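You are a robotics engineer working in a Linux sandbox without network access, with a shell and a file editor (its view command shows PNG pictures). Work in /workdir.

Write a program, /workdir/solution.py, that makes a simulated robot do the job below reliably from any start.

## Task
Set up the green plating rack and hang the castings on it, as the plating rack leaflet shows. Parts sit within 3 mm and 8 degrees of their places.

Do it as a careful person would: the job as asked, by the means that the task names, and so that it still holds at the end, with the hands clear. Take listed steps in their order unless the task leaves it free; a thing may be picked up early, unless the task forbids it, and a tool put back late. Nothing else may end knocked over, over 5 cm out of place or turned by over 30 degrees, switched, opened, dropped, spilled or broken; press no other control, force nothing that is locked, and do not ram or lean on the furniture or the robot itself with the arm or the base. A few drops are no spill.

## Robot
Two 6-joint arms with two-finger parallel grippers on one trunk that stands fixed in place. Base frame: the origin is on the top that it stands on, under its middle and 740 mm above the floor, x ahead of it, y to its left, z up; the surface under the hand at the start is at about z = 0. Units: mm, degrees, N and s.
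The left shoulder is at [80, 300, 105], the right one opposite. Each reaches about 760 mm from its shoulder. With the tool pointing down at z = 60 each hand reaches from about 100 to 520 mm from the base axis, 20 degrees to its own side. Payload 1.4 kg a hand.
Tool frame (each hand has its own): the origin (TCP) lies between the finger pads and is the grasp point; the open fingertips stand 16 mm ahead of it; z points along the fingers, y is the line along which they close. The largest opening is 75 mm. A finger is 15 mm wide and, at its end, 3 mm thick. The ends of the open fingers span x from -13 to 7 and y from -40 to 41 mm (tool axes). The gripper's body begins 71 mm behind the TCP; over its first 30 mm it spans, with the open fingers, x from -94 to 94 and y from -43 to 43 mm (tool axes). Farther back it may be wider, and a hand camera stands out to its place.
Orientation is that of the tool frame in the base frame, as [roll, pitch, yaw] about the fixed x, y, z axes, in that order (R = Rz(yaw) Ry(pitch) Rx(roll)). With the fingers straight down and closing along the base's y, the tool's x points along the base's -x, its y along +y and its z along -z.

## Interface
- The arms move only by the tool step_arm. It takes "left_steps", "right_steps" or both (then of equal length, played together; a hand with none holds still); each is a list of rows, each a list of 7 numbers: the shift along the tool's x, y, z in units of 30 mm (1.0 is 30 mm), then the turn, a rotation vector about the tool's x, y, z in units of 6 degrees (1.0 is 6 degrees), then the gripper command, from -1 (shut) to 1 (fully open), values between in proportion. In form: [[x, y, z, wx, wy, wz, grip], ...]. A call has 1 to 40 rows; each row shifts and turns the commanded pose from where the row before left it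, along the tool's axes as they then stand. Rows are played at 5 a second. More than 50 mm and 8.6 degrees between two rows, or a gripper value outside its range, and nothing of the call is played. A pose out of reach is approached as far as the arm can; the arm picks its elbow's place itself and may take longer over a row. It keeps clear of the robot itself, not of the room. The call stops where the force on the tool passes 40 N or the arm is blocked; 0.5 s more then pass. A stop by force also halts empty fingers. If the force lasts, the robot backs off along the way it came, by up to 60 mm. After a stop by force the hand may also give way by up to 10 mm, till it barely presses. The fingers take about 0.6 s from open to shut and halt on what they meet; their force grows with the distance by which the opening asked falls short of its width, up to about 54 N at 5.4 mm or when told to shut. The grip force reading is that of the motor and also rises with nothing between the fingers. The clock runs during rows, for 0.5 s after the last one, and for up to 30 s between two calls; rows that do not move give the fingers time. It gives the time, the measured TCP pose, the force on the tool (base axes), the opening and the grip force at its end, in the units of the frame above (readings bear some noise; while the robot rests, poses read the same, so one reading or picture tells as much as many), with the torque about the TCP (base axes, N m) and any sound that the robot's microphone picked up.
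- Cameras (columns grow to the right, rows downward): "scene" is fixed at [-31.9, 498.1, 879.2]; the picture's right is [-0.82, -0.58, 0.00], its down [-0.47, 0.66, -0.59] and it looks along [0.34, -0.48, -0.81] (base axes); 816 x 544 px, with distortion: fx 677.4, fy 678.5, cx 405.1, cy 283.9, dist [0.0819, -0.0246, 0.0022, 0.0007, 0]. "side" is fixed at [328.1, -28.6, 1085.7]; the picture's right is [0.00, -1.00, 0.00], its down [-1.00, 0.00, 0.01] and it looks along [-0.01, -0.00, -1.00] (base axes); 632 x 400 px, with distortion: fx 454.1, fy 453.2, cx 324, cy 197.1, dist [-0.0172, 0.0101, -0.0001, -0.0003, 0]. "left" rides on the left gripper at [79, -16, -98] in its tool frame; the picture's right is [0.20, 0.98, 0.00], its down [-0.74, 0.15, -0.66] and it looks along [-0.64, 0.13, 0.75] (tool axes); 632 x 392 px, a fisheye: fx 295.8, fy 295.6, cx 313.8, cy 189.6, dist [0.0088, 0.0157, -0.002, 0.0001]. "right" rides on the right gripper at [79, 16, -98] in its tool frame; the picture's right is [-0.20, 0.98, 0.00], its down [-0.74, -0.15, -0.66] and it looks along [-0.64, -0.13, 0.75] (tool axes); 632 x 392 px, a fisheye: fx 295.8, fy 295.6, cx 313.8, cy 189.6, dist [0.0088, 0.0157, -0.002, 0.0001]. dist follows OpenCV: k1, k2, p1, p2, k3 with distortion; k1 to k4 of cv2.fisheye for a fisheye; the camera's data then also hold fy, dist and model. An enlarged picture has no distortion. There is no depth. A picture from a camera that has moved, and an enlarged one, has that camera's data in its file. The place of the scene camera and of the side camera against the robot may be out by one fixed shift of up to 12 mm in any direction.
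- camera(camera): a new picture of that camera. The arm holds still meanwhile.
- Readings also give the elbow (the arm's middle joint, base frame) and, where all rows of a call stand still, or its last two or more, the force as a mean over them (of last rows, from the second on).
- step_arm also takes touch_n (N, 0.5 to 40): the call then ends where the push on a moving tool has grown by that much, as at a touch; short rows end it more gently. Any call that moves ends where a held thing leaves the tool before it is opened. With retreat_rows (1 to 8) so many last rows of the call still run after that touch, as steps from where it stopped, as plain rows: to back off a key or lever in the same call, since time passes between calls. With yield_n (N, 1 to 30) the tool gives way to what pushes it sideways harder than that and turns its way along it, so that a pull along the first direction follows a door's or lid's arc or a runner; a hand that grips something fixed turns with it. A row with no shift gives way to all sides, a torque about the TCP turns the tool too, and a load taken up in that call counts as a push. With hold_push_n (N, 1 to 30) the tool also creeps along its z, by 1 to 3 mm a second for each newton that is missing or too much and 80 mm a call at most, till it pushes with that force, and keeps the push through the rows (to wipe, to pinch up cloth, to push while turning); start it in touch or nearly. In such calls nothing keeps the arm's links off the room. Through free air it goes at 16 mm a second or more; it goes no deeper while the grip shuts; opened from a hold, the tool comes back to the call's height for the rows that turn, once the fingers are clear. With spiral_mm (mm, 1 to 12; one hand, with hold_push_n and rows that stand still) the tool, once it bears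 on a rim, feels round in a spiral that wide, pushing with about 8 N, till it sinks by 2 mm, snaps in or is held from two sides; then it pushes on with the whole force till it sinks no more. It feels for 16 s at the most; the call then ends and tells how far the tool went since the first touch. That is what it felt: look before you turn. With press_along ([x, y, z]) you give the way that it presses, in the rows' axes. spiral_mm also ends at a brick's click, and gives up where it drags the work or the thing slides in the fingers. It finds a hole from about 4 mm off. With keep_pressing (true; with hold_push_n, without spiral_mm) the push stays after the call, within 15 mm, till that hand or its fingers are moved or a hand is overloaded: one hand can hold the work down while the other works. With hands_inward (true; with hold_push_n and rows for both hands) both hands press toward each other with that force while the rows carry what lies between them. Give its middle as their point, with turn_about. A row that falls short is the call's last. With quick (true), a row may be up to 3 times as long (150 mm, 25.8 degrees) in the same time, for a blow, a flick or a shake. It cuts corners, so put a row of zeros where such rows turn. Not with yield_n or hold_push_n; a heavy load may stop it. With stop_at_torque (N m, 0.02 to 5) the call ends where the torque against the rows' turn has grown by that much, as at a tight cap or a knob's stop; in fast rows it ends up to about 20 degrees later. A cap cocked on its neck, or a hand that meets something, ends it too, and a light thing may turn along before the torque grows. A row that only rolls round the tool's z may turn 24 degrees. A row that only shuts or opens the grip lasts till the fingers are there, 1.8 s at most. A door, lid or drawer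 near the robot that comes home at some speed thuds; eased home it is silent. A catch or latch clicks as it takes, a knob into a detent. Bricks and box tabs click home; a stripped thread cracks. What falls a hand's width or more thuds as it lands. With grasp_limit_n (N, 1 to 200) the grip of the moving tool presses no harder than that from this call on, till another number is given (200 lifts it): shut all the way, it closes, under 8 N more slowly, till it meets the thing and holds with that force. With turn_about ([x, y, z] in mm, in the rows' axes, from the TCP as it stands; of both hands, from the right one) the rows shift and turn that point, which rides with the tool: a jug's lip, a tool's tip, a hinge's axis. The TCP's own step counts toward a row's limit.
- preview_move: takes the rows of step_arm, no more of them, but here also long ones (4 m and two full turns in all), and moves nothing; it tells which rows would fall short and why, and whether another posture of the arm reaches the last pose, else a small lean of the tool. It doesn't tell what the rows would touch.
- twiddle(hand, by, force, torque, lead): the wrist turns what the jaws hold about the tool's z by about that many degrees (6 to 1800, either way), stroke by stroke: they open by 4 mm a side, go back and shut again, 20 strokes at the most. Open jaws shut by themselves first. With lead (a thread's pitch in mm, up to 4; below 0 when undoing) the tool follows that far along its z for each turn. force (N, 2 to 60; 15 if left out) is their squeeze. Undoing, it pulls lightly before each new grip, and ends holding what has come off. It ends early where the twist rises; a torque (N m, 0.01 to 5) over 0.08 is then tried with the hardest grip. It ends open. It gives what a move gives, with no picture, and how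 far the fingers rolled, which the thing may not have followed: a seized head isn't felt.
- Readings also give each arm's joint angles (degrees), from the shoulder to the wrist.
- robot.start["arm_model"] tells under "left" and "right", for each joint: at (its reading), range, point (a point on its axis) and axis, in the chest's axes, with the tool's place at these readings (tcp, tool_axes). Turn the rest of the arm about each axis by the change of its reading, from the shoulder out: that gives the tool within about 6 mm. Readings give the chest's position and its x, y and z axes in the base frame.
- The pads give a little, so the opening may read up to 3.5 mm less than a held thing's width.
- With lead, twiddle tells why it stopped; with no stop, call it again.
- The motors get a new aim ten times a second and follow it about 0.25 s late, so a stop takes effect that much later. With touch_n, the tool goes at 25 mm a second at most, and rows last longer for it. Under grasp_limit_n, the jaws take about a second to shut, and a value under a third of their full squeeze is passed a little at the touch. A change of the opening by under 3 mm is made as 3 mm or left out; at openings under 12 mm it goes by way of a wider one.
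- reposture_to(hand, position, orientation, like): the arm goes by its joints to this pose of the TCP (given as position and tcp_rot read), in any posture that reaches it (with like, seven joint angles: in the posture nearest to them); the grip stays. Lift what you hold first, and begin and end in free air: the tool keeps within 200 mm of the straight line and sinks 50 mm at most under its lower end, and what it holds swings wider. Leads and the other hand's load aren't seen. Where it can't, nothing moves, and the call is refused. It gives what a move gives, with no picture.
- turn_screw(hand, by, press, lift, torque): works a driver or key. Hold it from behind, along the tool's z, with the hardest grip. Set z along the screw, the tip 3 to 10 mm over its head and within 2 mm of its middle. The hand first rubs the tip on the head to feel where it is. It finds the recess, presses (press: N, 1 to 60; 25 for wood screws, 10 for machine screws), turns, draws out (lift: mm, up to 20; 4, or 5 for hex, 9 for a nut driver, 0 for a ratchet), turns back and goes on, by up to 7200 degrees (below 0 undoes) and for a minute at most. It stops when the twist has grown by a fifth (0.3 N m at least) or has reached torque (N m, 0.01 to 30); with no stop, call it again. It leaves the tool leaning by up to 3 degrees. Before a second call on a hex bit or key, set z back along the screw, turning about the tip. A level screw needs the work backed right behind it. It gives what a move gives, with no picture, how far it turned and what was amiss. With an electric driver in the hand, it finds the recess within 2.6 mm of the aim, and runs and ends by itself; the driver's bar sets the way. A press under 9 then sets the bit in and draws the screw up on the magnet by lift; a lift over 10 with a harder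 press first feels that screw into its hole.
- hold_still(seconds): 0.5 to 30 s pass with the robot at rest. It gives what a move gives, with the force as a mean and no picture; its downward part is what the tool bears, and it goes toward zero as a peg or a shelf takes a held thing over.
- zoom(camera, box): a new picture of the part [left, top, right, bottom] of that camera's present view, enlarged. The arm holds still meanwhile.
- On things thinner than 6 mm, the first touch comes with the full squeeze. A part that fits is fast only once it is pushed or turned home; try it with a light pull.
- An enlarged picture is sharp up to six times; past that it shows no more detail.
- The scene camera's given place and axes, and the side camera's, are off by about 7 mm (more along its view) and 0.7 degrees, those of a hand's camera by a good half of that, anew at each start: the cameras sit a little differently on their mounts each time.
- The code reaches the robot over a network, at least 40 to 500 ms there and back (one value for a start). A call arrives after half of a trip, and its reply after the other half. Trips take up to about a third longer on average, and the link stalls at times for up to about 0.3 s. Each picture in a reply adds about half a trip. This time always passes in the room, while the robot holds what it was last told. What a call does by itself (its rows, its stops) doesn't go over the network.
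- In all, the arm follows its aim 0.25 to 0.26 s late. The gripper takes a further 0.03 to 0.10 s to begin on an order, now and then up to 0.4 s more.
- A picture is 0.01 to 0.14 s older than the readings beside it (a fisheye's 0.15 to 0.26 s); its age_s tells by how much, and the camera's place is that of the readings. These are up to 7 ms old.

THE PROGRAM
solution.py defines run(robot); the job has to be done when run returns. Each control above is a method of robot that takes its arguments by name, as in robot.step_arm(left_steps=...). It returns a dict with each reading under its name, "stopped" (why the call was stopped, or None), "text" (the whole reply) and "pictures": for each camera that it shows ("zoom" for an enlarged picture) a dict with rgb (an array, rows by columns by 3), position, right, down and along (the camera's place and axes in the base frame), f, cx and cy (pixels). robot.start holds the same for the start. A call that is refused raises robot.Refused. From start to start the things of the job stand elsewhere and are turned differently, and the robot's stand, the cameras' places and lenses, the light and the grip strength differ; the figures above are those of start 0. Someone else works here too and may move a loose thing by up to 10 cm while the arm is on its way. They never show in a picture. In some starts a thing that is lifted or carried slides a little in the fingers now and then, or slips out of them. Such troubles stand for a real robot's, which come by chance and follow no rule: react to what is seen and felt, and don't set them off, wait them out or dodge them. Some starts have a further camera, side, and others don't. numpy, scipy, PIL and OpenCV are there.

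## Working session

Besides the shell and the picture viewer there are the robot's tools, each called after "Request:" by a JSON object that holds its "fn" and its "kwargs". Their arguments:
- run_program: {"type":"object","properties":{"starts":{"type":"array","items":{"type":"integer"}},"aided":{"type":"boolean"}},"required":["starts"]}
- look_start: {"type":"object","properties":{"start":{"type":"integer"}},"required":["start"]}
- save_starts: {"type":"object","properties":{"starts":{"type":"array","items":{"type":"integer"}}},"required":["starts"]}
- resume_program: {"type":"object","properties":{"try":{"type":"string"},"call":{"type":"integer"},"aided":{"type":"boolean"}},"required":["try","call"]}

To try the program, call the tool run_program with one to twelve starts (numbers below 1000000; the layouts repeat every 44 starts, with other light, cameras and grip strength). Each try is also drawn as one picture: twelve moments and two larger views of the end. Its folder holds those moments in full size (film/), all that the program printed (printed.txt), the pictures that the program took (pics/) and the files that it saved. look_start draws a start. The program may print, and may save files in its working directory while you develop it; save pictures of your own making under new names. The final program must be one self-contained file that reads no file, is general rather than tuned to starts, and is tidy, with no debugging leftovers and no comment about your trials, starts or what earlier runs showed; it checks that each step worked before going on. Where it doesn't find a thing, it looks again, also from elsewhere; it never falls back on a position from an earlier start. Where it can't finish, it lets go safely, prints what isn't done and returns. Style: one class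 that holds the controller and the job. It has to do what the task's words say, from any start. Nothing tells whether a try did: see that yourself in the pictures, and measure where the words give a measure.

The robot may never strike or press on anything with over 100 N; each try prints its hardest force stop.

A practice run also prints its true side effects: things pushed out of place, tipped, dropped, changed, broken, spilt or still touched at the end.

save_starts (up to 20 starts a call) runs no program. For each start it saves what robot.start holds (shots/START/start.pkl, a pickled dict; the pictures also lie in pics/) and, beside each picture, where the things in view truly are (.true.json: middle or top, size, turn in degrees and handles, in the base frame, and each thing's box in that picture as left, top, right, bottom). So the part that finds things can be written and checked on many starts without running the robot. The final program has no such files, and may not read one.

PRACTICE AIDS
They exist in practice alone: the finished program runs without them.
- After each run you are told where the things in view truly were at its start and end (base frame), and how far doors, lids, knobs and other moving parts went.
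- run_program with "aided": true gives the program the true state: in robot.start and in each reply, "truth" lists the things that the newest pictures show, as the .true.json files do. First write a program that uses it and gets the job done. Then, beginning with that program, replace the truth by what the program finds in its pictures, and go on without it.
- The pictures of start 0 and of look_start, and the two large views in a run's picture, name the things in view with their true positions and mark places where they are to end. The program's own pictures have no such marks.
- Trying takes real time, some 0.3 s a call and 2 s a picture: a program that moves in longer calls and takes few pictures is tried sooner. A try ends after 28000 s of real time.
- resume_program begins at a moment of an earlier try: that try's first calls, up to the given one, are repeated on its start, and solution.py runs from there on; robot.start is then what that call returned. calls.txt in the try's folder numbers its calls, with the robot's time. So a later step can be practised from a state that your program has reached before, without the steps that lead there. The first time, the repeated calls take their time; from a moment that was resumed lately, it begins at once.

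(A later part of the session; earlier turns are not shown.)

Request:
{"fn": "run_program", "kwargs": {"starts": [38,39,40,41,42,43]}}

```text
start 38: the program ran to its end; ended at 1510 s after 627 calls; force stops 0; side effects: none; picture: runs/048_start38/film.png
truly, at the start (base frame, mm): plating rack frame middle [399.0, 56.0, 108.0], turned -91.0 degrees; pronged bar middle [350.0, 214.0, 9.0], turned 0.0 degrees; pronged bar middle [287.0, 269.0, 9.0], turned -180.0 degrees; pronged bar middle [279.0, 341.0, 9.0], turned -13.0 degrees; cast ring middle [400.0, -328.0, 12.0], turned -69.0 degrees; cast ring middle [270.0, 60.0, 12.0], turned -62.0 degrees; cast ring middle [150.0, -241.0, 12.0], turned 29.0 degrees; cast ring middle [248.0, -103.0, 12.0], turned -133.0 degrees; cast medium hoop middle [344.0, -188.0, 20.0], turned -86.0 degrees; cast medium hoop middle [384.0, -185.0, 20.0], turned -86.0 degrees; cast medium hoop middle [424.0, -182.0, 20.0], turned -86.0 degrees; cast medium hoop middle [464.0, -179.0, 20.0], turned -86.0 degrees; cast large hoop middle [340.0, -132.0, 23.0], turned -86.0 degrees; cast large hoop middle [380.0, -129.0, 23.0], turned -86.0 degrees; cast large hoop middle [419.0, -126.0, 23.0], turned -86.0 degrees; cast large hoop middle [459.0, -123.0, 23.0], turned -86.0 degrees
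truly, at the end (base frame, mm): plating rack frame middle [399.0, 56.0, 108.0], turned -91.0 degrees; pronged bar middle [328.0, 58.0, 71.0], turned -91.0 degrees; pronged bar middle [418.0, 55.0, 171.0], turned -91.0 degrees; pronged bar middle [373.0, 58.0, 121.0], turned -91.0 degrees; cast ring middle [416.0, 29.0, 155.0], turned -92.0 degrees; cast ring middle [418.0, 82.0, 155.0], turned -92.0 degrees; cast ring middle [415.0, -23.0, 155.0], turned 87.0 degrees; cast ring middle [417.0, 133.0, 155.0], turned -91.0 degrees; cast medium hoop middle [373.0, 136.0, 101.0], turned -90.0 degrees; cast medium hoop middle [371.0, 84.0, 101.0], turned -91.0 degrees; cast medium hoop middle [371.0, 31.0, 101.0], turned -90.0 degrees; cast medium hoop middle [370.0, -20.0, 101.0], turned -90.0 degrees; cast large hoop middle [326.0, 136.0, 48.0], turned -89.0 degrees; cast large hoop middle [326.0, -20.0, 48.0], turned -92.0 degrees; cast large hoop middle [326.0, 84.0, 48.0], turned -90.0 degrees; cast large hoop middle [327.0, 32.0, 49.0], turned -90.0 degrees
no clear way for the left arm

start 39: the program ran to its end; ended at 1403 s after 602 calls; force stops 0; side effects: none; picture: runs/048_start39/film.png
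truly, at the start (base frame, mm): plating rack frame middle [399.0, 87.0, 108.0], turned -88.0 degrees; pronged bar middle [400.0, 252.0, 9.0], turned -177.0 degrees; pronged bar middle [163.0, 87.0, 9.0], turned -84.0 degrees; pronged bar middle [357.0, 331.0, 9.0], turned -10.0 degrees; cast ring middle [324.0, -314.0, 12.0], turned 13.0 degrees; cast ring middle [283.0, -88.0, 12.0], turned -121.0 degrees; cast ring middle [281.0, -57.0, 12.0], turned 4.0 degrees; cast ring middle [435.0, -89.0, 12.0], turned -161.0 degrees; cast medium hoop middle [290.0, -197.0, 20.0], turned -90.0 degrees; cast medium hoop middle [330.0, -197.0, 20.0], turned -90.0 degrees; cast medium hoop middle [370.0, -197.0, 20.0], turned -90.0 degrees; cast medium hoop middle [410.0, -197.0, 20.0], turned -90.0 degrees; cast large hoop middle [290.0, -141.0, 23.0], turned -90.0 degrees; cast large hoop middle [330.0, -141.0, 23.0], turned -90.0 degrees; cast large hoop middle [370.0, -141.0, 23.0], turned -90.0 degrees; cast large hoop middle [410.0, -141.0, 23.0], turned -90.0 degrees
truly, at the end (base frame, mm): plating rack frame middle [389.0, 58.0, 108.0], turned -88.0 degrees; pronged bar middle [408.0, 58.0, 171.0], turned -88.0 degrees; pronged bar middle [318.0, 54.0, 71.0], turned -88.0 degrees; pronged bar middle [363.0, 57.0, 121.0], turned -88.0 degrees; cast ring middle [403.0, 136.0, 155.0], turned 93.0 degrees; cast ring middle [405.0, 84.0, 155.0], turned -90.0 degrees; cast ring middle [409.0, -20.0, 155.0], turned 88.0 degrees; cast ring middle [409.0, 33.0, 155.0], turned 91.0 degrees; cast medium hoop middle [358.0, 135.0, 101.0], turned -87.0 degrees; cast medium hoop middle [360.0, 83.0, 101.0], turned -88.0 degrees; cast medium hoop middle [363.0, 32.0, 101.0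], turned -87.0 degrees; cast medium hoop middle [364.0, -21.0, 101.0], turned -87.0 degrees; cast large hoop middle [313.0, 132.0, 48.0], turned -87.0 degrees; cast large hoop middle [321.0, -24.0, 49.0], turned -89.0 degrees; cast large hoop middle [316.0, 80.0, 49.0], turned -88.0 degrees; cast large hoop middle [317.0, 28.0, 48.0], turned -88.0 degrees

start 40: the program ran to its end; ended at 1977 s after 830 calls; force stops 0; side effects: none; picture: runs/048_start40/film.png
truly, at the start (base frame, mm): plating rack frame middle [347.0, 76.0, 108.0], turned -91.0 degrees; pronged bar middle [372.0, 265.0, 9.0], turned -3.0 degrees; pronged bar middle [271.0, 327.0, 9.0], turned 4.0 degrees; pronged bar middle [238.0, 385.0, 9.0], turned -3.0 degrees; cast ring middle [290.0, -302.0, 12.0], turned -150.0 degrees; cast ring middle [175.0, -80.0, 12.0], turned 53.0 degrees; cast ring middle [159.0, -171.0, 12.0], turned 179.0 degrees; cast ring middle [392.0, -257.0, 12.0], turned 180.0 degrees; cast medium hoop middle [240.0, -147.0, 20.0], turned -90.0 degrees; cast medium hoop middle [280.0, -147.0, 20.0], turned -90.0 degrees; cast medium hoop middle [320.0, -147.0, 20.0], turned -90.0 degrees; cast medium hoop middle [360.0, -147.0, 20.0], turned -90.0 degrees; cast large hoop middle [240.0, -91.0, 23.0], turned -90.0 degrees; cast large hoop middle [280.0, -91.0, 23.0], turned -90.0 degrees; cast large hoop middle [320.0, -91.0, 23.0], turned -90.0 degrees; cast large hoop middle [360.0, -91.0, 23.0], turned -90.0 degrees
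truly, at the end (base frame, mm): plating rack frame middle [348.0, 76.0, 108.0], turned -91.0 degrees; pronged bar middle [276.0, 77.0, 71.0], turned -91.0 degrees; pronged bar middle [366.0, 76.0, 171.0], turned -91.0 degrees; pronged bar middle [321.0, 77.0, 121.0], turned -91.0 degrees; cast ring middle [364.0, 51.0, 155.0], turned -90.0 degrees; cast ring middle [364.0, 103.0, 155.0], turned -91.0 degrees; cast ring middle [365.0, 154.0, 155.0], turned -90.0 degrees; cast ring middle [364.0, -2.0, 155.0], turned -94.0 degrees; cast medium hoop middle [318.0, -1.0, 101.0], turned 87.0 degrees; cast medium hoop middle [320.0, 51.0, 101.0], turned -90.0 degrees; cast medium hoop middle [321.0, 155.0, 101.0], turned -89.0 degrees; cast medium hoop middle [320.0, 103.0, 101.0], turned -90.0 degrees; cast large hoop middle [275.0, 155.0, 48.0], turned -89.0 degrees; cast large hoop middle [275.0, -1.0, 49.0], turned -92.0 degrees; cast large hoop middle [275.0, 103.0, 49.0], turned 90.0 degrees; cast large hoop middle [273.0, 51.0, 49.0], turned 91.0 degrees
the bar is not where it was
the bar does not go into its seat
the bar does not go into its seat
the right arm stopped: stopped in row 13 (right hand): the held thing left the tool; the commanded pose is now the measured one

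start 41: the program ran to its end; ended at 1583 s after 714 calls; force stops 0; side effects: none; picture: runs/048_start41/film.png
truly, at the start (base frame, mm): plating rack frame middle [394.0, 37.0, 108.0], turned -92.0 degrees; pronged bar middle [356.0, 210.0, 9.0], turned 2.0 degrees; pronged bar middle [342.0, 273.0, 9.0], turned 0.0 degrees; pronged bar middle [228.0, 352.0, 9.0], turned 175.0 degrees; cast ring middle [490.0, -162.0, 12.0], turned -126.0 degrees; cast ring middle [159.0, -232.0, 12.0], turned 137.0 degrees; cast ring middle [239.0, -214.0, 12.0], turned 38.0 degrees; cast ring middle [202.0, -264.0, 12.0], turned 113.0 degrees; cast medium hoop middle [301.0, -210.0, 20.0], turned -93.0 degrees; cast medium hoop middle [341.0, -212.0, 20.0], turned -93.0 degrees; cast medium hoop middle [381.0, -214.0, 20.0], turned -93.0 degrees; cast medium hoop middle [421.0, -216.0, 20.0], turned -93.0 degrees; cast large hoop middle [304.0, -154.0, 23.0], turned -93.0 degrees; cast large hoop middle [344.0, -156.0, 23.0], turned -93.0 degrees; cast large hoop middle [384.0, -158.0, 23.0], turned -93.0 degrees; cast large hoop middle [424.0, -160.0, 23.0], turned -93.0 degrees
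truly, at the end (base frame, mm): plating rack frame middle [394.0, 37.0, 108.0], turned -92.0 degrees; pronged bar middle [323.0, 41.0, 71.0], turned -92.0 degrees; pronged bar middle [368.0, 39.0, 121.0], turned -92.0 degrees; pronged bar middle [413.0, 36.0, 171.0], turned -92.0 degrees; cast ring middle [411.0, 10.0, 155.0], turned 88.0 degrees; cast ring middle [413.0, 62.0, 155.0], turned -93.0 degrees; cast ring middle [413.0, 114.0, 155.0], turned 88.0 degrees; cast ring middle [407.0, -42.0, 155.0], turned -92.0 degrees; cast medium hoop middle [369.0, 117.0, 101.0], turned -91.0 degrees; cast medium hoop middle [368.0, 65.0, 101.0], turned -92.0 degrees; cast medium hoop middle [365.0, 13.0, 101.0], turned -91.0 degrees; cast medium hoop middle [362.0, -39.0, 101.0], turned -93.0 degrees; cast large hoop middle [324.0, 119.0, 49.0], turned -89.0 degrees; cast large hoop middle [318.0, -37.0, 48.0], turned -94.0 degrees; cast large hoop middle [322.0, 67.0, 48.0], turned -92.0 degrees; cast large hoop middle [321.0, 14.0, 48.0], turned -92.0 degrees
the bar is not where it was
something is in the way to the bar
the bar is not where it was

start 42: the program ran to its end; ended at 1620 s after 660 calls; force stops 0; side effects: none; picture: runs/048_start42/film.png
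truly, at the start (base frame, mm): plating rack frame middle [381.0, 78.0, 108.0], turned -90.0 degrees; pronged bar middle [337.0, 258.0, 9.0], turned 7.0 degrees; pronged bar middle [369.0, 325.0, 9.0], turned 0.0 degrees; pronged bar middle [448.0, 393.0, 9.0], turned 8.0 degrees; cast ring middle [138.0, -159.0, 12.0], turned -41.0 degrees; cast ring middle [196.0, -235.0, 12.0], turned -156.0 degrees; cast ring middle [159.0, -9.0, 12.0], turned -161.0 degrees; cast ring middle [427.0, -335.0, 12.0], turned 31.0 degrees; cast medium hoop middle [290.0, -147.0, 20.0], turned -90.0 degrees; cast medium hoop middle [330.0, -147.0, 20.0], turned -90.0 degrees; cast medium hoop middle [370.0, -147.0, 20.0], turned -90.0 degrees; cast medium hoop middle [410.0, -147.0, 20.0], turned -90.0 degrees; cast large hoop middle [290.0, -91.0, 23.0], turned -90.0 degrees; cast large hoop middle [330.0, -91.0, 23.0], turned -90.0 degrees; cast large hoop middle [370.0, -91.0, 23.0], turned -90.0 degrees; cast large hoop middle [410.0, -91.0, 23.0], turned -90.0 degrees
truly, at the end (base frame, mm): plating rack frame middle [381.0, 78.0, 108.0], turned -90.0 degrees; pronged bar middle [309.0, 79.0, 71.0], turned -90.0 degrees; pronged bar middle [354.0, 79.0, 121.0], turned -90.0 degrees; pronged bar middle [399.0, 78.0, 171.0], turned -90.0 degrees; cast ring middle [397.0, 104.0, 155.0], turned 90.0 degrees; cast ring middle [396.0, 0.0, 155.0], turned -91.0 degrees; cast ring middle [397.0, 156.0, 155.0], turned -90.0 degrees; cast ring middle [398.0, 52.0, 155.0], turned 90.0 degrees; cast medium hoop middle [354.0, 157.0, 102.0], turned -90.0 degrees; cast medium hoop middle [354.0, 105.0, 101.0], turned -90.0 degrees; cast medium hoop middle [352.0, 53.0, 101.0], turned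 -90.0 degrees; cast medium hoop middle [353.0, 1.0, 102.0], turned -91.0 degrees; cast large hoop middle [307.0, 157.0, 48.0], turned -89.0 degrees; cast large hoop middle [308.0, 1.0, 49.0], turned -92.0 degrees; cast large hoop middle [307.0, 105.0, 49.0], turned 91.0 degrees; cast large hoop middle [306.0, 52.0, 48.0], turned -92.0 degrees
the right arm stopped: stopped in row 20 (right hand): the arm was blocked (forearm on something outside); the commanded pose is now the measured one
the right arm stopped: stopped in row 5 (right hand): the arm was blocked (forearm on something outside); the commanded pose is now the measured one
the bar is not where it was
the bar is not where it was

start 43: the program ran to its end; ended at 1762 s after 745 calls; force stops 0; side effects: none; picture: runs/048_start43/film.png
truly, at the start (base frame, mm): plating rack frame middle [393.0, -143.0, 108.0], turned -89.0 degrees; pronged bar middle [350.0, 14.0, 9.0], turned 0.0 degrees; pronged bar middle [332.0, 63.0, 9.0], turned 2.0 degrees; pronged bar middle [252.0, 138.0, 9.0], turned 3.0 degrees; cast ring middle [479.0, -437.0, 12.0], turned 157.0 degrees; cast ring middle [119.0, -430.0, 12.0], turned -15.0 degrees; cast ring middle [305.0, -549.0, 12.0], turned 171.0 degrees; cast ring middle [207.0, -487.0, 12.0], turned 95.0 degrees; cast medium hoop middle [296.0, -441.0, 20.0], turned -89.0 degrees; cast medium hoop middle [336.0, -440.0, 20.0], turned -89.0 degrees; cast medium hoop middle [376.0, -439.0, 20.0], turned -89.0 degrees; cast medium hoop middle [416.0, -438.0, 20.0], turned -89.0 degrees; cast large hoop middle [295.0, -385.0, 23.0], turned -89.0 degrees; cast large hoop middle [335.0, -384.0, 23.0], turned -89.0 degrees; cast large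 hoop middle [374.0, -383.0, 23.0], turned -89.0 degrees; cast large hoop middle [414.0, -382.0, 23.0], turned -89.0 degrees
truly, at the end (base frame, mm): plating rack frame middle [393.0, -143.0, 108.0], turned -89.0 degrees; pronged bar middle [412.0, -142.0, 171.0], turned -89.0 degrees; pronged bar middle [367.0, -143.0, 121.0], turned -89.0 degrees; pronged bar middle [322.0, -144.0, 71.0], turned -89.0 degrees; cast ring middle [410.0, -116.0, 155.0], turned 90.0 degrees; cast ring middle [413.0, -220.0, 155.0], turned -90.0 degrees; cast ring middle [410.0, -168.0, 155.0], turned -89.0 degrees; cast ring middle [410.0, -64.0, 155.0], turned 91.0 degrees; cast medium hoop middle [365.0, -65.0, 101.0], turned -89.0 degrees; cast medium hoop middle [366.0, -117.0, 101.0], turned -89.0 degrees; cast medium hoop middle [365.0, -169.0, 101.0], turned -89.0 degrees; cast medium hoop middle [366.0, -221.0, 101.0], turned -91.0 degrees; cast large hoop middle [320.0, -170.0, 49.0], turned -93.0 degrees; cast large hoop middle [319.0, -66.0, 48.0], turned -88.0 degrees; cast large hoop middle [320.0, -222.0, 48.0], turned -91.0 degrees; cast large hoop middle [319.0, -118.0, 48.0], turned -90.0 degrees
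the bar is not where it was
the bar is not where it was
the bar is not where it was
```

```bash
cd /workdir && python3 hk.py 48 && cat hk.py | head -50
```

```text
39 scene 1.6mm yaw-0 s0.9 scene 1.4mm yaw0 s0.9
38 side 1.6mm yaw-1 s0.9 side 1.6mm yaw-0 s1.0
42 side 1.4mm yaw0 s0.8 side 1.7mm yaw1 s0.9
41 side 1.2mm yaw0 s0.9 side 1.1mm yaw0 s1.0
43 side 1.1mm yaw-1 s0.8 side 1.1mm yaw-0 s0.9
40 side 1.0mm yaw0 s0.8 side 0.9mm yaw1 s0.9
"""hk.py RUN [starts]: last fixed-camera pictures of each start around both hooks, with the wanted outline dotted in"""
from v import *
import os
rows=[];S=130
for d in sorted(glob.glob(f'runs/{int(sys.argv[1]):03d}_start*'),key=os.path.getmtime):
    if sys.argv[2:] and d.split('start')[1] not in sys.argv[2:]: continue
    P=sorted(glob.glob(d+'/pics/*_zoom.json'),key=lambda s:-int(s.split('/')[-1].split('_')[0]));got={}
    for p in P[:40]:
        J=json.load(open(p));c='scene' if abs(J['position'][1])>250 else 'side'
        if J['position'][2]>650 and c not in got and 1000<J['f']<2600: got[c]=mkview(dict(J,rgb=np.ascontiguousarray(cv2.imread(p[:-5]+'.png')[...,::-1])))
    ims=[];txt=d.split('start')[1]
    for c in ('scene','side'):
        if c not in got: ims+=[np.zeros((S,S,3),np.uint8)]*2;continue
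        v=got[c];f=best_fit(v,SHAPES['frame'],rack_guesses(v),[9,9,9,.7,.7,4],v.hidden)
        for s in seats()[-2:]:
            sh=Bag(**vars(SHAPES['hook']));sh.edges=sh.edges[::4];ims.append(over(v,[(sh,f.pose@s.pose)],S,txt=d.split('start')[1]))
            if c=='side' or len(got)==1: h=fit(v,SHAPES['hook'],f.pose@s.pose,spread([2,2,.5,1,1,12]),v.hidden);t=twist(inv(f.pose@s.pose)@h.pose);txt+=f' {c} {norm(t[:3]):.1f}mm yaw{t[5]:.0f} s{h.score:.1f}'
    print(txt);rows+=ims
show(rows,12 if len(rows)>24 else 8)
```

View /workdir/m.png

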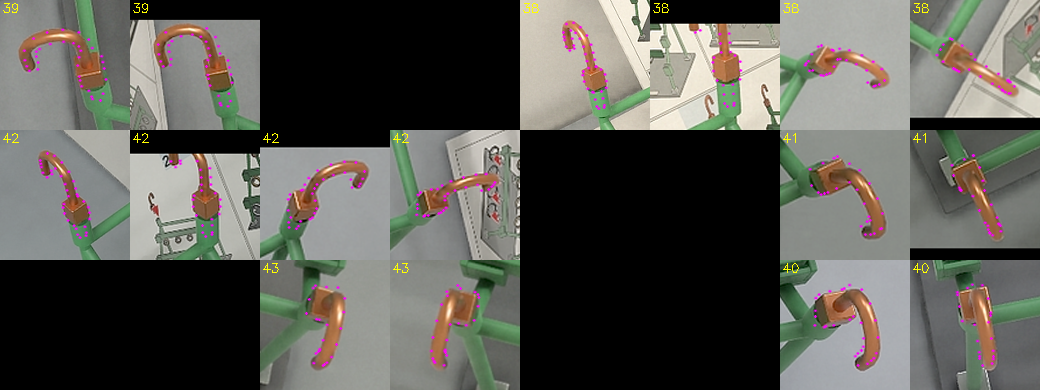

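```bash
cd /workdir && ls runs/048_start42 && cat runs/048_start42/printed.txt && grep -n -i "block\|stop" runs/048_start42/calls.txt | cut -c1-250 | head; sed -n 1,30p runs/048_start42/calls.txt | cut -c1-160
```

```text
calls.txt
film
film.png
pics
printed.txt
solution.py
the right arm stopped: stopped in row 20 (right hand): the arm was blocked (forearm on something outside); the commanded pose is now the measured one
the right arm stopped: stopped in row 5 (right hand): the arm was blocked (forearm on something outside); the commanded pose is now the measured one
the bar is not where it was
the bar is not where it was
1 0.9 s reposture_to
2 1.3 s zoom
3 6.5 s step_arm
4 7.6 s reposture_to
5 8.0 s zoom
6 13.1 s step_arm
7 13.5 s zoom
8 14.2 s zoom
9 18.1 s step_arm
10 18.6 s zoom
11 19.8 s zoom
12 25.6 s step_arm
13 26.0 s zoom
14 26.6 s zoom
15 30.9 s step_arm
16 31.3 s zoom
17 37.9 s step_arm
18 38.3 s zoom
19 45.5 s step_arm
20 45.9 s zoom
21 52.0 s step_arm
22 52.3 s zoom
23 57.4 s step_arm
24 61.1 s step_arm
25 61.5 s zoom
26 62.1 s zoom
27 71.2 s step_arm
28 71.5 s zoom
29 80.1 s step_arm
30 80.5 s zoom
```

View /workdir/runs/048_start42/film.png

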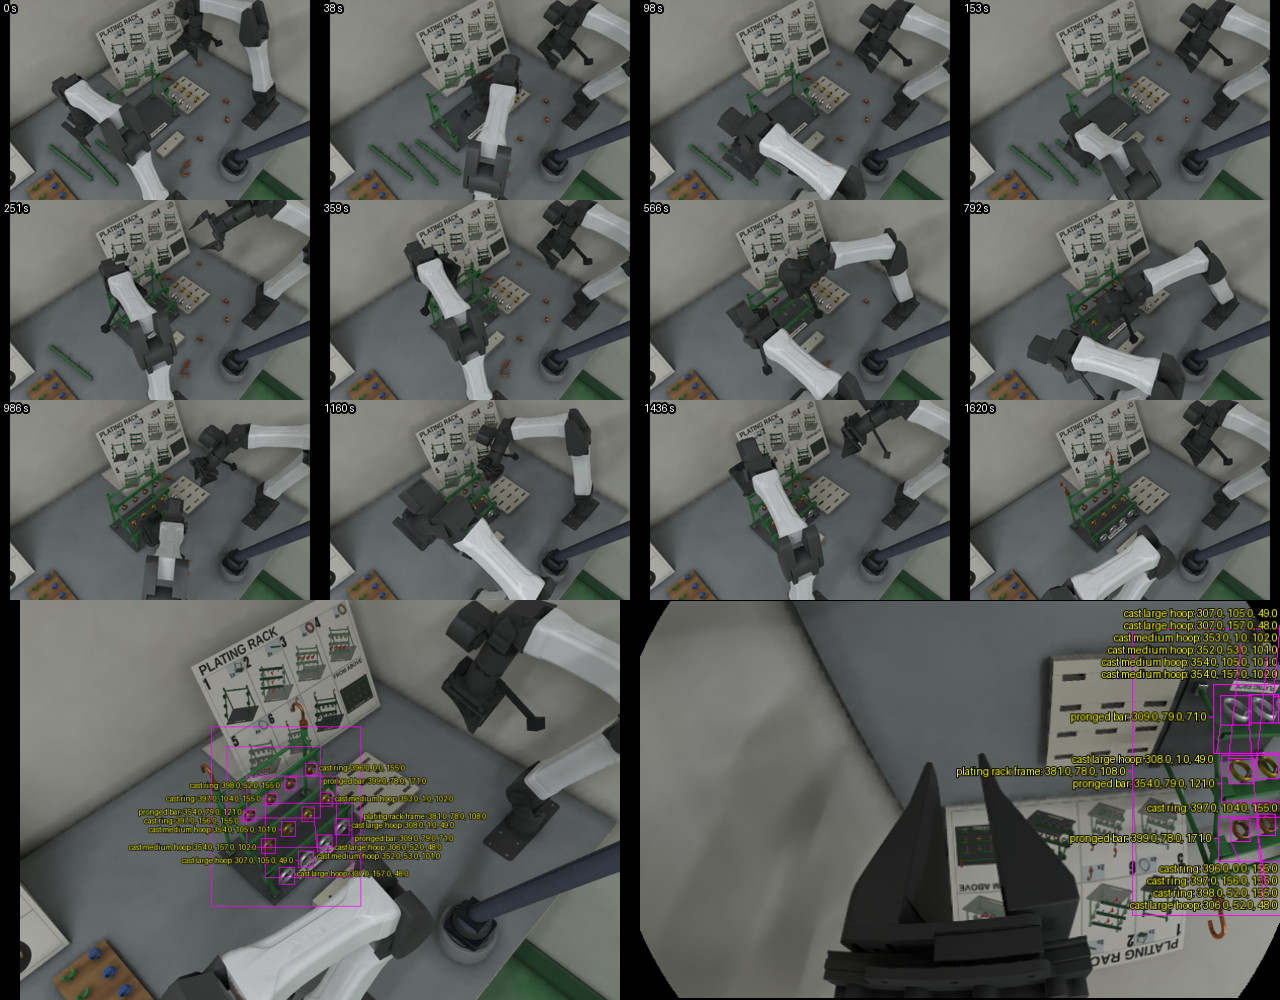

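```bash
cd /workdir && cat src/p4.py
```

```text
    # ------------------------------------------------------------ looking

    def camera_pose(self, name):
        if name in self.fixed:
            return self.fixed[name]
        arm = self.arms[name == 'right']
        return self.tool_pose(arm) @ arm.mount

    def raw_pixels(self, name, points):
        """Where points lie in a camera's own, distorted picture, and which of them are inside it."""
        lens, local = self.lenses[name], apply(inv(self.camera_pose(name)), points)
        local[:, 2] = np.maximum(local[:, 2], norm(local[:, :2], axis=1) / (1.1 if name in self.fixed else 5))
        matrix = np.array([[lens['f'], 0, lens['cx']], [0, lens.get('fy', lens['f']), lens['cy']], [0, 0, 1.]])
        dist = np.array(lens.get('dist', np.zeros(5)), float)
        model = cv2.fisheye if len(dist) == 4 else cv2
        at = model.projectPoints(local[:, None], np.zeros(3), np.zeros(3), matrix, dist)[0][:, 0]
        return at, ((at > 0) & (at < lens['rgb'].shape[1::-1])).all(1)

    def take_view(self, name, middle, size, focal_limit=np.inf, before=None):
        """An enlarged picture of that part of the camera's own."""
        whole = np.array(self.lenses[name]['rgb'].shape[1::-1])
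        largest = whole if name in self.fixed else whole[[1, 1]]
        size = largest * np.clip((size / largest).max(), whole[0] / 6 / largest[0], 1)
        corner = np.clip(middle - size / 2, 0, whole - size)
        picture = self.robot.zoom(camera=name, box=[int(v) for v in (*corner, *(corner + size))])['pictures']['zoom']
        scale = min(1., focal_limit / picture['f'])
        view = Bag(name=name, rgb=cv2.resize(picture['rgb'], None, fx=scale, fy=scale, interpolation=cv2.INTER_AREA),
                   f=picture['f'] * scale, centre=(np.array([picture['cx'], picture['cy']]) + .5) * scale - .5,
                   pose=self.camera_pose(name), cache={})
        view.hidden = self.robot_mask(view, before=before)
        return view

    def robot_mask(self, view, postures=None, before=None):
        """What the robot covers in a view, as it stands or with these arms, joint readings and tool poses."""
        postures = postures or [(arm, arm.q, self.tool_pose(arm)) for arm in self.arms]
        balls = np.vstack([MAST] + [self.body_balls(arm, q, tool, 0, 0)
                                    for arm, q, tool in postures if arm.name != view.name])
        balls = balls[(balls[:, 3] > 15) & (apply(inv(view.pose), balls[:, :3])[:, 2] > balls[:, 3])]
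        hulls = balls[:, None, :3] + balls[:, None, 3:] * 1.15 * unit([*CORNERS, *np.eye(3), *-np.eye(3)])
        mask = paint(view, hulls, before=before)
        for arm, _, tool in postures:
            mask |= grown(paint(view, hand_shape(arm.opening).hulls, tool),
                          1.5 + view.f / norm((tool - view.pose)[:3, 3]))
        return mask

    def look_at(self, name, points, margin, detail=5):
        """A view of these points and so many mm around them, with at most `detail` pixels a mm."""
        at, inside = self.raw_pixels(name, points)
        if not inside.any():
            inside[:] = True
        camera = self.camera_pose(name)[:3, 3]
        rays = np.asarray(points)[inside] - camera
        distance, farthest = np.percentile(norm(rays, axis=1), [50, 100])
        low, high = at[inside].min(0), at[inside].max(0)
        return self.take_view(name, (low + high) / 2, high - low + 2 * margin * self.lenses[name]['f'] / distance,
                              detail * distance, camera + unit(rays.mean(0)) * farthest)

    def wide_views(self, name):
        width, height = self.lenses[name]['rgb'].shape[1::-1]
        middles = [width / 2] if name in self.fixed else [.37 * width, .63 * width]
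        return [self.take_view(name, np.array([x, height / 2]), np.array([width, height])) for x in middles]

    def masked(self, view, *shown, margin=2):
        """What the robot and the known things, other than tray, block and those `shown`, cover in a view."""
        mask = np.zeros_like(view.hidden)
        for thing in self.things:
            if SHAPES[thing.kind].colour != 'pale' and all(thing is not x for x in shown):
                paint(view, SHAPES[thing.kind].hulls, thing.pose, mask)
        return grown(mask, margin) | view.hidden

    def masked_for(self, view, part):
        """What hides a part in a view, or would be taken for it."""
        mask, colour = np.zeros_like(view.hidden), SHAPES[part.kind].colour
        for thing in self.things:
            if thing is not part:
                shape = SHAPES[thing.kind]
                alike = colour == shape.colour or {colour, shape.colour} == {'copper', 'gold'}
                paint(view, shape.hulls, thing.pose, mask, None if alike else part.pose[:3, 3])
        return grown(mask, 2) | view.hidden

    def carry_along(self):
        """Brings up to date the poses of the rack, of what is on it and of what the hands hold."""
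        self.rack.pose = frame(*self.errors[-3:-1], rz=self.errors[-1])
        for thing in self.things:
            if thing.seat:
                thing.pose = self.rack.pose @ thing.on_rack
        for arm in self.arms:
            if arm.held:
                arm.held.pose = self.tool_pose(arm) @ arm.hold

    # ------------------------------------------------------------ the rack as a gauge

    def doubt_rack(self, shift, turn):
        self.errors_cov[-3:, -3:] += np.diag(np.square([shift, shift, turn]))

    def move_rack_to(self, pose):
        self.errors[-3:] = *pose[:2, 3], heading(pose)
        self.doubt_rack(8, 2)
        self.carry_along()

    def find_rack(self):
        """Looks for the frame anywhere on the table."""
        for y in (0, 150, -200):
            self.uncover(frame(350, y))
            for name in sorted(self.fixed, reverse=True):
                guesses = rack_guesses(self.wide_views(name)[0], .55)
                for guess in guesses:
                    view = self.look_at(name, apply(guess, SHAPES['frame'].balls[:, :3]), 40)
                    found = best_fit(view, SHAPES['frame'], guesses, [9, 9, 9, .7, .7, 4], view.hidden)
                    if found.score > .6 and found.score * found.count > 190:
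                        self.move_rack_to(found.pose)
                        return
        raise Setback('the rack is not to be seen')

    def check_rack(self):
        """Looks for the frame anew if the last overviews don't show it where it was."""
        fits = [fit(view, SHAPES['frame'], self.rack.pose, spread([2.5, 2.5, .5, .1, .1, .5]),
                    self.masked(view, self.rack), (4, 3))
                for view in self.overviews]
        found = max(fits, key=lambda found: found.count)
        if found.count > 150 and (found.score < .6 or norm((found.pose - self.rack.pose)[:3, 3]) > 6):
            self.find_rack()

    def gauge_shape(self):
        """The frame together with the bars that sit in it."""
        frame_shape, bar = SHAPES['frame'], SHAPES['bar']
        shifts = [thing.seat.pose[:3, 3] for thing in self.seated('bar')]
        edges = bar.edges[abs(bar.edges[:, 1]) < 96][::2]
        return union([Bag(edges=frame_shape.edges, hulls=frame_shape.hulls, boxes=[])]
                     + [Bag(edges=edges + np.r_[shift, np.zeros(10)], hulls=bar.hulls + shift, boxes=[])
                        for shift in shifts], 'green')

    def error_rows(self, pose_for):
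        """How a pose that depends on the errors moves with each of them."""
        back = inv(pose_for(self.errors))
        return np.array([twist(back @ pose_for(self.errors + nudge)) / .05
                         for nudge in .05 * np.eye(len(self.errors))]).T

    def correct_arm(self, arm, seen, surveyed):
        """Corrects an arm's errors by how far from its surveyed place the hand sees a point."""
        rider = inv(self.tool_pose(arm)) @ frame(*seen)
        rows = self.error_rows(lambda errors: self.tool_pose(arm, errors=errors) @ rider)[:3]
        weight, miss = inv(rows @ self.errors_cov @ rows.T + np.diag(np.square([2.5, 2.5, 1.2]))), surveyed - seen
        gain = self.errors_cov @ rows.T @ weight
        self.errors += gain @ miss / max(1, np.sqrt(miss @ weight @ miss / 15))
        self.errors_cov -= gain @ rows @ self.errors_cov
        self.carry_along()

    def sight_rack(self, arm, near=None):
        """Measures the rack with a hand's camera, which corrects both the rack's pose and the arm's errors."""
        arm.trim = np.eye(4)
        self.carry_along()
        points, lens = apply(self.rack.pose, SHAPES['frame'].balls[:, :3]), self.lenses[arm.name]
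        if near is None:
            at, inside = self.raw_pixels(arm.name, points)
            column = np.clip(at[inside, 0].mean() - lens['cx'], -70, 70) if inside.any() else 0
            view = self.take_view(arm.name, np.array([lens['cx'] + column, lens['cy']]), np.full(2, np.inf))
        else:
            points = np.vstack([points[norm(points - near, axis=1) < 135], near + 25 * CORNERS])
            view = self.look_at(arm.name, points, 8)
        shape = self.gauge_shape()

        def seen(errors):
            return inv(self.tool_pose(arm, errors=errors) @ arm.mount) @ frame(*errors[-3:-1], rz=errors[-1])

        before = self.errors.copy(), self.errors_cov.copy()
        for doubt, noise in (((.2, .05), .4), ((1, .3), 1.2), ((6, 2), 1.2), (None, 1.2)):
            if doubt:
                self.doubt_rack(*doubt)
            else:
                self.move_rack_to(best_fit(view, shape, rack_guesses(view), [6, 6, 2, .5, .5, 4], view.hidden).pose)
            rows = self.error_rows(seen)
            cov = rows @ self.errors_cov @ rows.T + spread([noise] * 3 + [noise / 3] * 3, inv(seen(self.errors)))
            found = fit(view, shape, self.rack.pose, cov, self.masked(view, self.rack, *self.seated('bar')),
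                        (20, 15, 11, 8, 6, 4, 3, 3))
            change = twist(inv(self.rack.pose) @ found.pose)
            if found.score > .55 and found.count > 40 and change @ inv(cov) @ change < 30:
                gain = self.errors_cov @ rows.T @ inv(cov)
                self.errors += gain @ change
                self.errors_cov -= gain @ (cov - found.cov) @ gain.T
                self.carry_along()
                view.pose = self.rack.pose @ inv(found.pose) @ view.pose
                arm.trim = inv(self.tool_pose(arm)) @ view.pose @ inv(arm.mount)
                self.carry_along()
                return view
        self.errors, self.errors_cov = before
        self.carry_along()
        raise Setback(f'the {arm.name} hand does not see the rack where it was')

    def sight_fingers(self, arm):
        """Measures how a hand's camera sits on it."""
        shape, tool = hand_shape(arm.opening), self.tool_pose(arm)
        view = self.look_at(arm.name, apply(tool, shape.edges[:, :3]), 13)
        carry, nothing = carrier(arm.mount), np.zeros_like(view.hidden)
        cov = carry @ arm.mount_cov @ carry.T
        loose = cov + spread([.2, .2, .6, .05, .05, .05], arm.mount)
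        starts = [slide(view, shape, tool @ frame(*depth * arm.mount[:3, 2]), loose, nothing)
                  for depth in np.linspace(-4.5, 4.5, 15) * np.sqrt(arm.mount_cov[2, 2])]
        found = fit(view, shape, tool, loose, nothing, (16, 12, 9, 7, 5, 4, 3),
                    max(starts, key=lambda start: start[0])[1])
        if found.score > .6:
            gain = cov @ inv(loose)
            arm.mount = inv(frame(*gain @ twist(inv(tool) @ found.pose))) @ arm.mount
            arm.mount_cov = inv(carry) @ (cov - gain @ (loose - found.cov) @ gain.T) @ inv(carry).T

    def viewpoints(self, arm):
        """Postures, well clear of everything and unlike each other, from which a hand sees the whole rack."""
        others = self.robot_balls([self.other(arm)])
        rng, middle, good = np.random.default_rng(0), apply(self.rack.pose, [0, 0, 110]), []
        for q in rng.uniform([-75, -22, 70, 25, -45, -80], [75, 25, 125, 82, 45, 80], (2500, 6)):
            tool = self.tool_pose(arm, q)
            seen = apply(inv(tool @ arm.mount), middle)
            if 230 < norm(seen) < 430 and (abs(seen[:2] / seen[2] - [0, -.15]) < [.45, .25]).all() and seen[2] > 0:
                balls = self.body_balls(arm, q, tool, 75)
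                midway = (middle[1] + 300 * arm.side) / 2
                sideways = abs(balls[:, 1] - midway).max() - abs(middle[1] - midway)
                if balls[:, 2].min() > 105 and sideways < 90 and balls[:, 0].max() < middle[0] + 30 \
                        and self.gap(balls, others - [0, 0, 0, 20], enough=45) >= 45:
                    good.append(q)
        chosen = sorted(good, key=lambda q: norm(q - arm.q))[:1]
        while good and len(chosen) < 7:
            chosen.append(max(good, key=lambda q: min(norm(q - taken) for taken in chosen)))
        return chosen

    def calibrate_arm(self, arm):
        sightings = 0
        for q in self.viewpoints(arm):
            try:
                self.travel(arm, q, 75)
                if arm.mount_cov[2, 2] > .5 ** 2:
                    self.sight_fingers(arm)
                self.sight_rack(arm)
                sightings += 1
            except Setback as setback:
                print(setback)
            if sightings == 5:
                break
        self.park(arm)

    def gauged_view(self, name):
        """A fixed camera's view of the rack, with the camera's pose measured against it; None if that fails."""
        view = self.look_at(name, apply(self.rack.pose, SHAPES['frame'].balls[:, :3]), 30)
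        cov = spread([8, 8, 10, .6, .6, .6], inv(self.rack.pose) @ view.pose)
        found = fit(view, self.gauge_shape(), self.rack.pose, cov, self.masked(view, self.rack, *self.seated('bar')))
        view.pose = self.rack.pose @ inv(found.pose) @ view.pose
        view.marks = np.float32(project(view, apply(self.rack.pose, CORNERS[1::2] * PLATE)))
        return view if found.score > .5 and found.count > 200 else None

    # ------------------------------------------------------------ finding the loose parts

    def loose(self, kind):
        return [thing for thing in self.things if thing.kind == kind and not thing.seat]

    def seated(self, kind):
        return [thing for thing in self.things if thing.kind == kind and thing.seat]

    def missing(self, kind):
        return sum(seat.kind == kind for seat in self.seats) - sum(thing.kind == kind for thing in self.things)

    def is_wanted(self, kind, pose):
        """Whether a part seen there would be a new one, at a place that the hands have not found empty twice."""
        return (self.missing(kind) > 0 and all(norm((thing.pose - pose)[:3, 3]) > 15 for thing in self.loose(kind))
                and sum(norm(place - pose[:3, 3]) < 10 for place in self.empty_places) < 2)

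    def note(self, kind, pose):
        self.things.append(Bag(kind=kind, pose=pose, seat=None, on_rack=None, lead=1.))

    def note_seated(self, thing):
        self.things += [thing] * (not thing.seat.thing)
        thing.seat.thing = thing

    def forget(self, thing):
        self.things = [other for other in self.things if other is not thing]
        self.in_doubt = True
        if thing.seat:
            thing.seat.thing = None

    def top_under(self, point):
        """The height of the tray, the block, the rack's plate or the table at a point."""
        tops = [(thing.pose, SHAPES[thing.kind].half * [1, 1, 2]) for thing in self.loose('tray') + self.loose('block')]
        return next((size[2] for pose, size in tops + [(self.rack.pose, PLATE)]
                     if (abs(apply(inv(pose), point)) < size)[:2].all()), 0.)

    def identify(self, view, kind, blob):
        """The pose in which a part of this kind explains a patch best."""
        shape, hidden, top = SHAPES[kind], self.masked(view), self.top_under(blob.middle)
        pixel = project(view, blob.middle)
        for block in self.loose('block'):
            (point, camera), half = apply(inv(block.pose), [blob.middle, view.pose[:3, 3]]), SHAPES['block'].half
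            if (point - np.clip(point, -half, half))[:2] @ (camera - point)[:2] < 0:  # it lies behind the block
                hidden |= grown(paint(view, SHAPES['block'].hulls, block.pose), 2)

        def on_patch(pose):
            middle = apply(pose, shape.edges[:, :3].mean(0))
            return frame(*(ground(view, pixel, middle[2]) - middle)) @ pose

        if kind == 'hook':
            poses = [frame(z=top, rz=yaw) @ rest for rest in resting(kind) for yaw in range(0, 360, 15)]
        elif kind in RADIUS:
            upright, flat = resting(kind)
            poses = [frame(z=min(top, 5), rz=yaw) @ upright for yaw in range(0, 180, 15)] + [frame(z=top) @ flat]
        else:  # a bar's body looks much the same however it lies, so its prongs have to tell
            spare, fits = max(0, 231 - blob.length) / 2, []
            for (number, rest), turn in itertools.product(enumerate(resting(kind)), (90, -90)):
                poses = [frame(z=top, rz=blob.heading + turn) @ frame(y=shift) @ rest for shift in {0, -spare, spare}]
                found = best_fit(view, shape, list(map(on_patch, poses)), [4, 4, 1, 1.5, 1.5, 3], hidden)
                prongs = support(view, SHAPES['prongs'], found.pose, hidden) / 2
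                tips = prong_tips_show(view, found.pose, hidden)
                fits.append((found.score * (1 + tips) + prongs - number / 9, found))
            return max(fits, key=lambda pair: pair[0])[1]
        found = best_fit(view, shape, list(map(on_patch, poses)), [4, 4, 1, 1.5, 1.5, 9], hidden)
        if found.score > .8 or not any(tried.kind == kind for tried in self.tries):
            return found
        poses = propped(poses[-1] if kind in RADIUS else found.pose)
        if kind == 'hook':  # it can also lie on its back
            poses += [frame(z=top + 7, rz=yaw) @ frame(ry=-99) @ frame(rz=roll)
                      for yaw in range(0, 360, 15) for roll in (0, -30, 30, -58, 58)]
        tilted = best_fit(view, shape, list(map(on_patch, poses)), [4, 4, 2, 8, 8, 9], hidden)
        return tilted if tilted.score > max(.72, found.score + .12) else found

    def tray_places(self, wide):
        """Sets of poses to try for the tray: where it was last seen, then those that a wide view suggests."""
        yield from ([tray.pose] for tray in self.loose('tray'))
        allowed = (MAP_CELLS[..., :2] @ self.walls[:, :2].T + self.walls[:, 2] < -30).all(-1)
        allowed &= (norm(MAP_CELLS, axis=-1) < 750) & (MAP_CELLS[..., 0] > 100)
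        for guess in tray_guesses(wide, self.masked(wide), allowed):
            yield [guess @ frame(rz=turn) for turn in (0, 90, -7, 83, 7, 97)]

    def find_tray(self, wide):
        """Finds the tray and the hoops that stand in its slots."""
        for guesses in self.tray_places(wide):
            view = self.look_at(wide.name, apply(guesses[0], SHAPES['tray'].hulls[0]), 30)
            found = best_fit(view, SHAPES['tray'], guesses, [4, 4, .7, .2, .2, 3], self.masked(view))
            if found.count < 90 and len(guesses) == 1:
                return
            if found.count >= 90 and found.score > .75:
                break
        else:
            return
        pose = max(found.pose, found.pose @ frame(rz=180), key=lambda way:
                   sum(support(view, SHAPES[kind], way @ slot, view.hidden) for kind, slot in TRAY_SLOTS)
                   + sum(2 * way[:, 0] @ tray.pose[:, 0] for tray in self.loose('tray')))
        if not self.loose('tray'):
            self.note('tray', pose)
        tray = self.loose('tray')[0]
        if wide.name in self.fixed or norm((pose - tray.pose)[:3, 3]) > 15:
            tray.pose = pose
        for kind, slot in TRAY_SLOTS:
            if self.is_wanted(kind, pose @ slot):
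                hidden = self.masked(view)
                found = fit(view, SHAPES[kind], pose @ slot, spread([1, 1.5, .7, .1, .1, .1]), hidden)
                if found.score > .45 and found.count > 40 and stands_out(view, SHAPES[kind], found.pose, hidden):
                    self.note(kind, found.pose)

    def find_block(self, wide):
        """Finds the pale block that stands among the loose parts."""
        pale, hidden = tint(wide, 'pale'), self.masked(wide)
        for tray in self.loose('tray'):
            hidden |= grown(paint(wide, SHAPES['tray'].hulls, tray.pose), 3)
        light = ndimage.binary_opening((pale > np.median(pale[wide.bare]) + .1) & (hidden == 0), np.ones((7, 7)))
        for blob in blobs(wide, light, 20):
            if 90 < blob.length < 165 and 28 < blob.width < 75 and self.clutter_at(blob.middle) < 40:
                guesses = [frame(*blob.middle[:2], rz=blob.heading + turn) for turn in (0, -8, 8)]
                view = self.look_at(wide.name, apply(guesses[0], SHAPES['block'].hulls[0]), 30)
                found = best_fit(view, SHAPES['block'], guesses, [6, 6, .5, .2, .2, 4], self.masked(view))
                if found.score * found.count > .75 * outline_length(view, SHAPES['block'], found.pose):
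                    self.things = [thing for thing in self.things if thing.kind != 'block']
                    self.note('block', found.pose)
                    return

    def silver_blobs(self, wide):
        """Where silver hoops were set down, and small patches that are lighter and no warmer than what is around."""
        size = 2 * int(8 * wide.f / norm((wide.pose - self.rack.pose)[:3, 3])) + 1
        light = ndimage.white_tophat(tint(wide, 'silver'), size) > .13
        cool = tint(wide, 'copper') < cv2.blur(tint(wide, 'copper'), (4 * size, 4 * size)) + .005
        patches = ndimage.binary_closing(light & cool & (self.masked(wide) == 0), np.ones((size * 2 // 3,) * 2))
        return ([Bag(middle=pose[:3, 3], heading=0., length=36., width=36.) for kind, pose in self.set_aside
                 if kind == 'large hoop' and sample(wide.hidden, project(wide, pose[None, None, :3, 3]), 1) == 0]
                + [blob for blob in blobs(wide, patches, 10) if 22 < blob.length < 70 and norm(blob.middle) < 600])

    def warm_blobs(self, wide):
        found = [blob for blob in blobs(wide, (tint(wide, 'copper') > .22) & (self.masked(wide) == 0), 10)
                 if 14 < blob.length < 110]
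        for blob in found:
            red, green, blue = blob.rgb
            blob.hue = (green - blue) / (red - blue)
            blob.gold = blob.hue > .56
        return [blob for blob in found if blob.hue > .18]

    def find_parts(self, wide):
        """Adds the parts that a wide view shows and that are not known yet."""
        if self.missing('medium hoop') or self.missing('large hoop'):
            self.find_tray(wide)
        if wide.name in self.fixed:
            self.find_block(wide)
        self.map_clutter()
        green = (tint(wide, 'green') > .14) & (self.masked(wide, margin=3) == 0)
        leads = [(blob, ['bar']) for blob in blobs(wide, green, 9) if 110 < blob.length < 300 and blob.width < 60]
        leads += [(blob, ['medium hoop'] if blob.gold else ['ring', 'hook']) for blob in self.warm_blobs(wide)]
        if self.searched_all or any(tried.kind == 'large hoop' for tried in self.tries):
            leads += [(blob, ['large hoop']) for blob in self.silver_blobs(wide)]
        for blob, kinds in sorted(leads, key=lambda lead: self.clutter_at(lead[0].middle)):
            if not any(self.missing(kind) for kind in kinds) or self.clutter_at(blob.middle) > 22:
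                continue
            ends = apply(frame(*blob.middle, rz=blob.heading), CORNERS * [blob.length / 2, blob.width / 2, 0])
            view = self.look_at(wide.name, ends, 35)
            kind, found = max(((kind, self.identify(view, kind, blob)) for kind in kinds), key=lambda x: x[1].score)
            share = found.count / outline_length(view, SHAPES[kind], found.pose)
            if share > .35 and found.score > max(.62, 1.1 - .6 * share) and self.is_wanted(kind, found.pose) \
                    and stands_out(view, SHAPES[kind], found.pose, self.masked(view)):
                self.note(kind, found.pose)

    def clutter_at(self, point):
        """How deep a point lies within things that are not the job's."""
        cell = np.round((point[:2] - MAP_LOW) / MAP_CELL).astype(int)
        return self.clutter_depth[tuple(cell)] if ((cell >= 0) & (cell < self.clutter_depth.shape)).all() else np.inf

    def seen_cells(self, masks):
        return np.any([sample(np.uint8(mask), project(view, MAP_CELLS)) > 0
                       for view, mask in zip(self.overviews, masks)], 0)

    def map_walls(self):
        """Takes a wall to stand wherever the bare table is seen to end at a wide, plain surface."""
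        bare = ndimage.binary_opening(self.seen_cells(view.bare for view in self.overviews), np.ones((5, 5)))
        plain = ndimage.binary_opening(self.seen_cells(view.plain for view in self.overviews), np.ones((13, 13)))
        sides = ConvexHull(np.vstack([HOME_GROUND, MAP_CELLS[bare][:, :2]])).equations
        beyond = MAP_CELLS[..., :2] @ sides[:, :2].T + sides[:, 2]
        strips = np.where(abs(beyond.max(-1) - 90) < 80, beyond.argmax(-1), -1)
        self.walls = sides[[plain[strips == k].sum() > .15 * (strips == k).sum() for k in range(len(sides))]]

    def map_clutter(self):
        """Maps where no fixed camera sees the bare table: leaflets, walls and whatever else stands about."""
        self.map_walls()
        for view in self.overviews:
            paint(view, [CORNERS * (PLATE + [6, 4, 1])], self.rack.pose, view.known)
            for thing in self.things:
                view.known |= grown(paint(view, SHAPES[thing.kind].hulls, thing.pose), 4)
        bare = self.seen_cells(view.bare for view in self.overviews)
        self.open_table = ndimage.binary_erosion(ndimage.binary_closing(bare, np.ones((8, 8))), iterations=2)
        taken = self.seen_cells(view.taken & (view.known == 0) for view in self.overviews)
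        clutter = cv2.morphologyEx((taken & ~bare).astype(np.uint8), cv2.MORPH_OPEN, np.ones((2, 2), np.uint8))
        clutter = ndimage.binary_fill_holes(cv2.morphologyEx(clutter, cv2.MORPH_CLOSE, np.ones((5, 5), np.uint8)))
        clutter = ndimage.binary_opening(clutter, np.ones((4, 4)))
        if clutter.any():
            inside = ndimage.distance_transform_edt(clutter) * MAP_CELL
            outside, nearest = ndimage.distance_transform_edt(~clutter, return_indices=True)
            labels = ndimage.label(clutter)[0]
            self.clutter_depth = inside - outside * MAP_CELL
            self.clutter_tall = np.isin(labels, labels[inside > 36])[tuple(nearest)] & (MAP_CELLS[..., 0] > 130)

    def overview(self, name):
        """A fixed camera's whole view, which is kept for the map."""
        wide = self.wide_views(name)[0]
        wide.bare, wide.taken, wide.plain = table_and_clutter(wide)
        wide.known = wide.hidden.copy()
        self.overviews = self.overviews[-5:] + [wide]
        return wide

    def survey(self):
        """Looks afresh, from one stance of the arms after another, until every loose part is known."""
        self.things = [thing for thing in self.things if thing.seat or thing.kind not in PARTS]
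        self.overviews, self.in_doubt = [], False
        hands = [arm.name for arm in self.arms]
        stances = [(None, self.fixed), ((-45, 45), [*self.fixed, *hands]), ((0, 0), [*hands, *self.fixed]),
                   ((-75, 75), hands), ((40, -40), [*hands, *self.fixed]), ((75, 0), self.fixed)]
        for number, (swings, names) in enumerate(stances):
            if swings:
                for arm, swing in zip(self.arms, swings):
                    self.attempt(self.park, arm, swing)
            else:
                self.uncover(self.rack.pose)
            wides = {name: [self.overview(name)] for name in names if name in self.fixed}
            if not swings:
                self.check_rack()
            for name in names:
                for wide in wides.get(name) or self.wide_views(name):
                    self.find_parts(wide)
                    if not any(self.missing(kind) for kind in PARTS) and (self.loose('block') or number > 1):
                        self.map_clutter()
                        return
        self.empty_places, self.searched_all = [], True

    def raise_arm(self, arm):
        self.get_in_step(arm)
        self.sight_fingers(arm)
        self.drive(arm, [arm.q + [0, -22, 0, 0, 0, 0], PARKED - [0, 0, 15, 0, 0, 0], PARKED])

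    def get_ready(self):
        """Finds the rack, and calibrates the arms and the cameras on it."""
        for name in self.fixed:
            self.overview(name)
        self.map_walls()
        self.find_rack()
        self.things = [self.rack]
        for arm in self.arms:
            self.calibrate_arm(arm)
        self.map_clutter()
        self.uncover(self.rack.pose)
        for name in self.fixed:
            if view := self.gauged_view(name):
                self.fixed[name] = view.pose
```

```bash
cd /workdir && cat t.py t2.py; python3 pz.py 48.42 l 0 60 | cut -c1-120 | head -60
```

```text
NOSIDE=False;MAXBAD=14;ATTEMPTS=10
def main(j):
    j.run()
NOSIDE=False;MAXBAD=3;ATTEMPTS=10
def main(j):
    for a in j.arms: j.raise_arm(a)
    j.get_ready()
    j.complete(j.seats[-2:])
255 2:h(320,278,213) 6:h(322,-279,221) 9:S 10:T 12:T 14:T 17:h(166,322,241) 18:h(166,322,241) 21:h(67,52,260) 24:h(269,1
```

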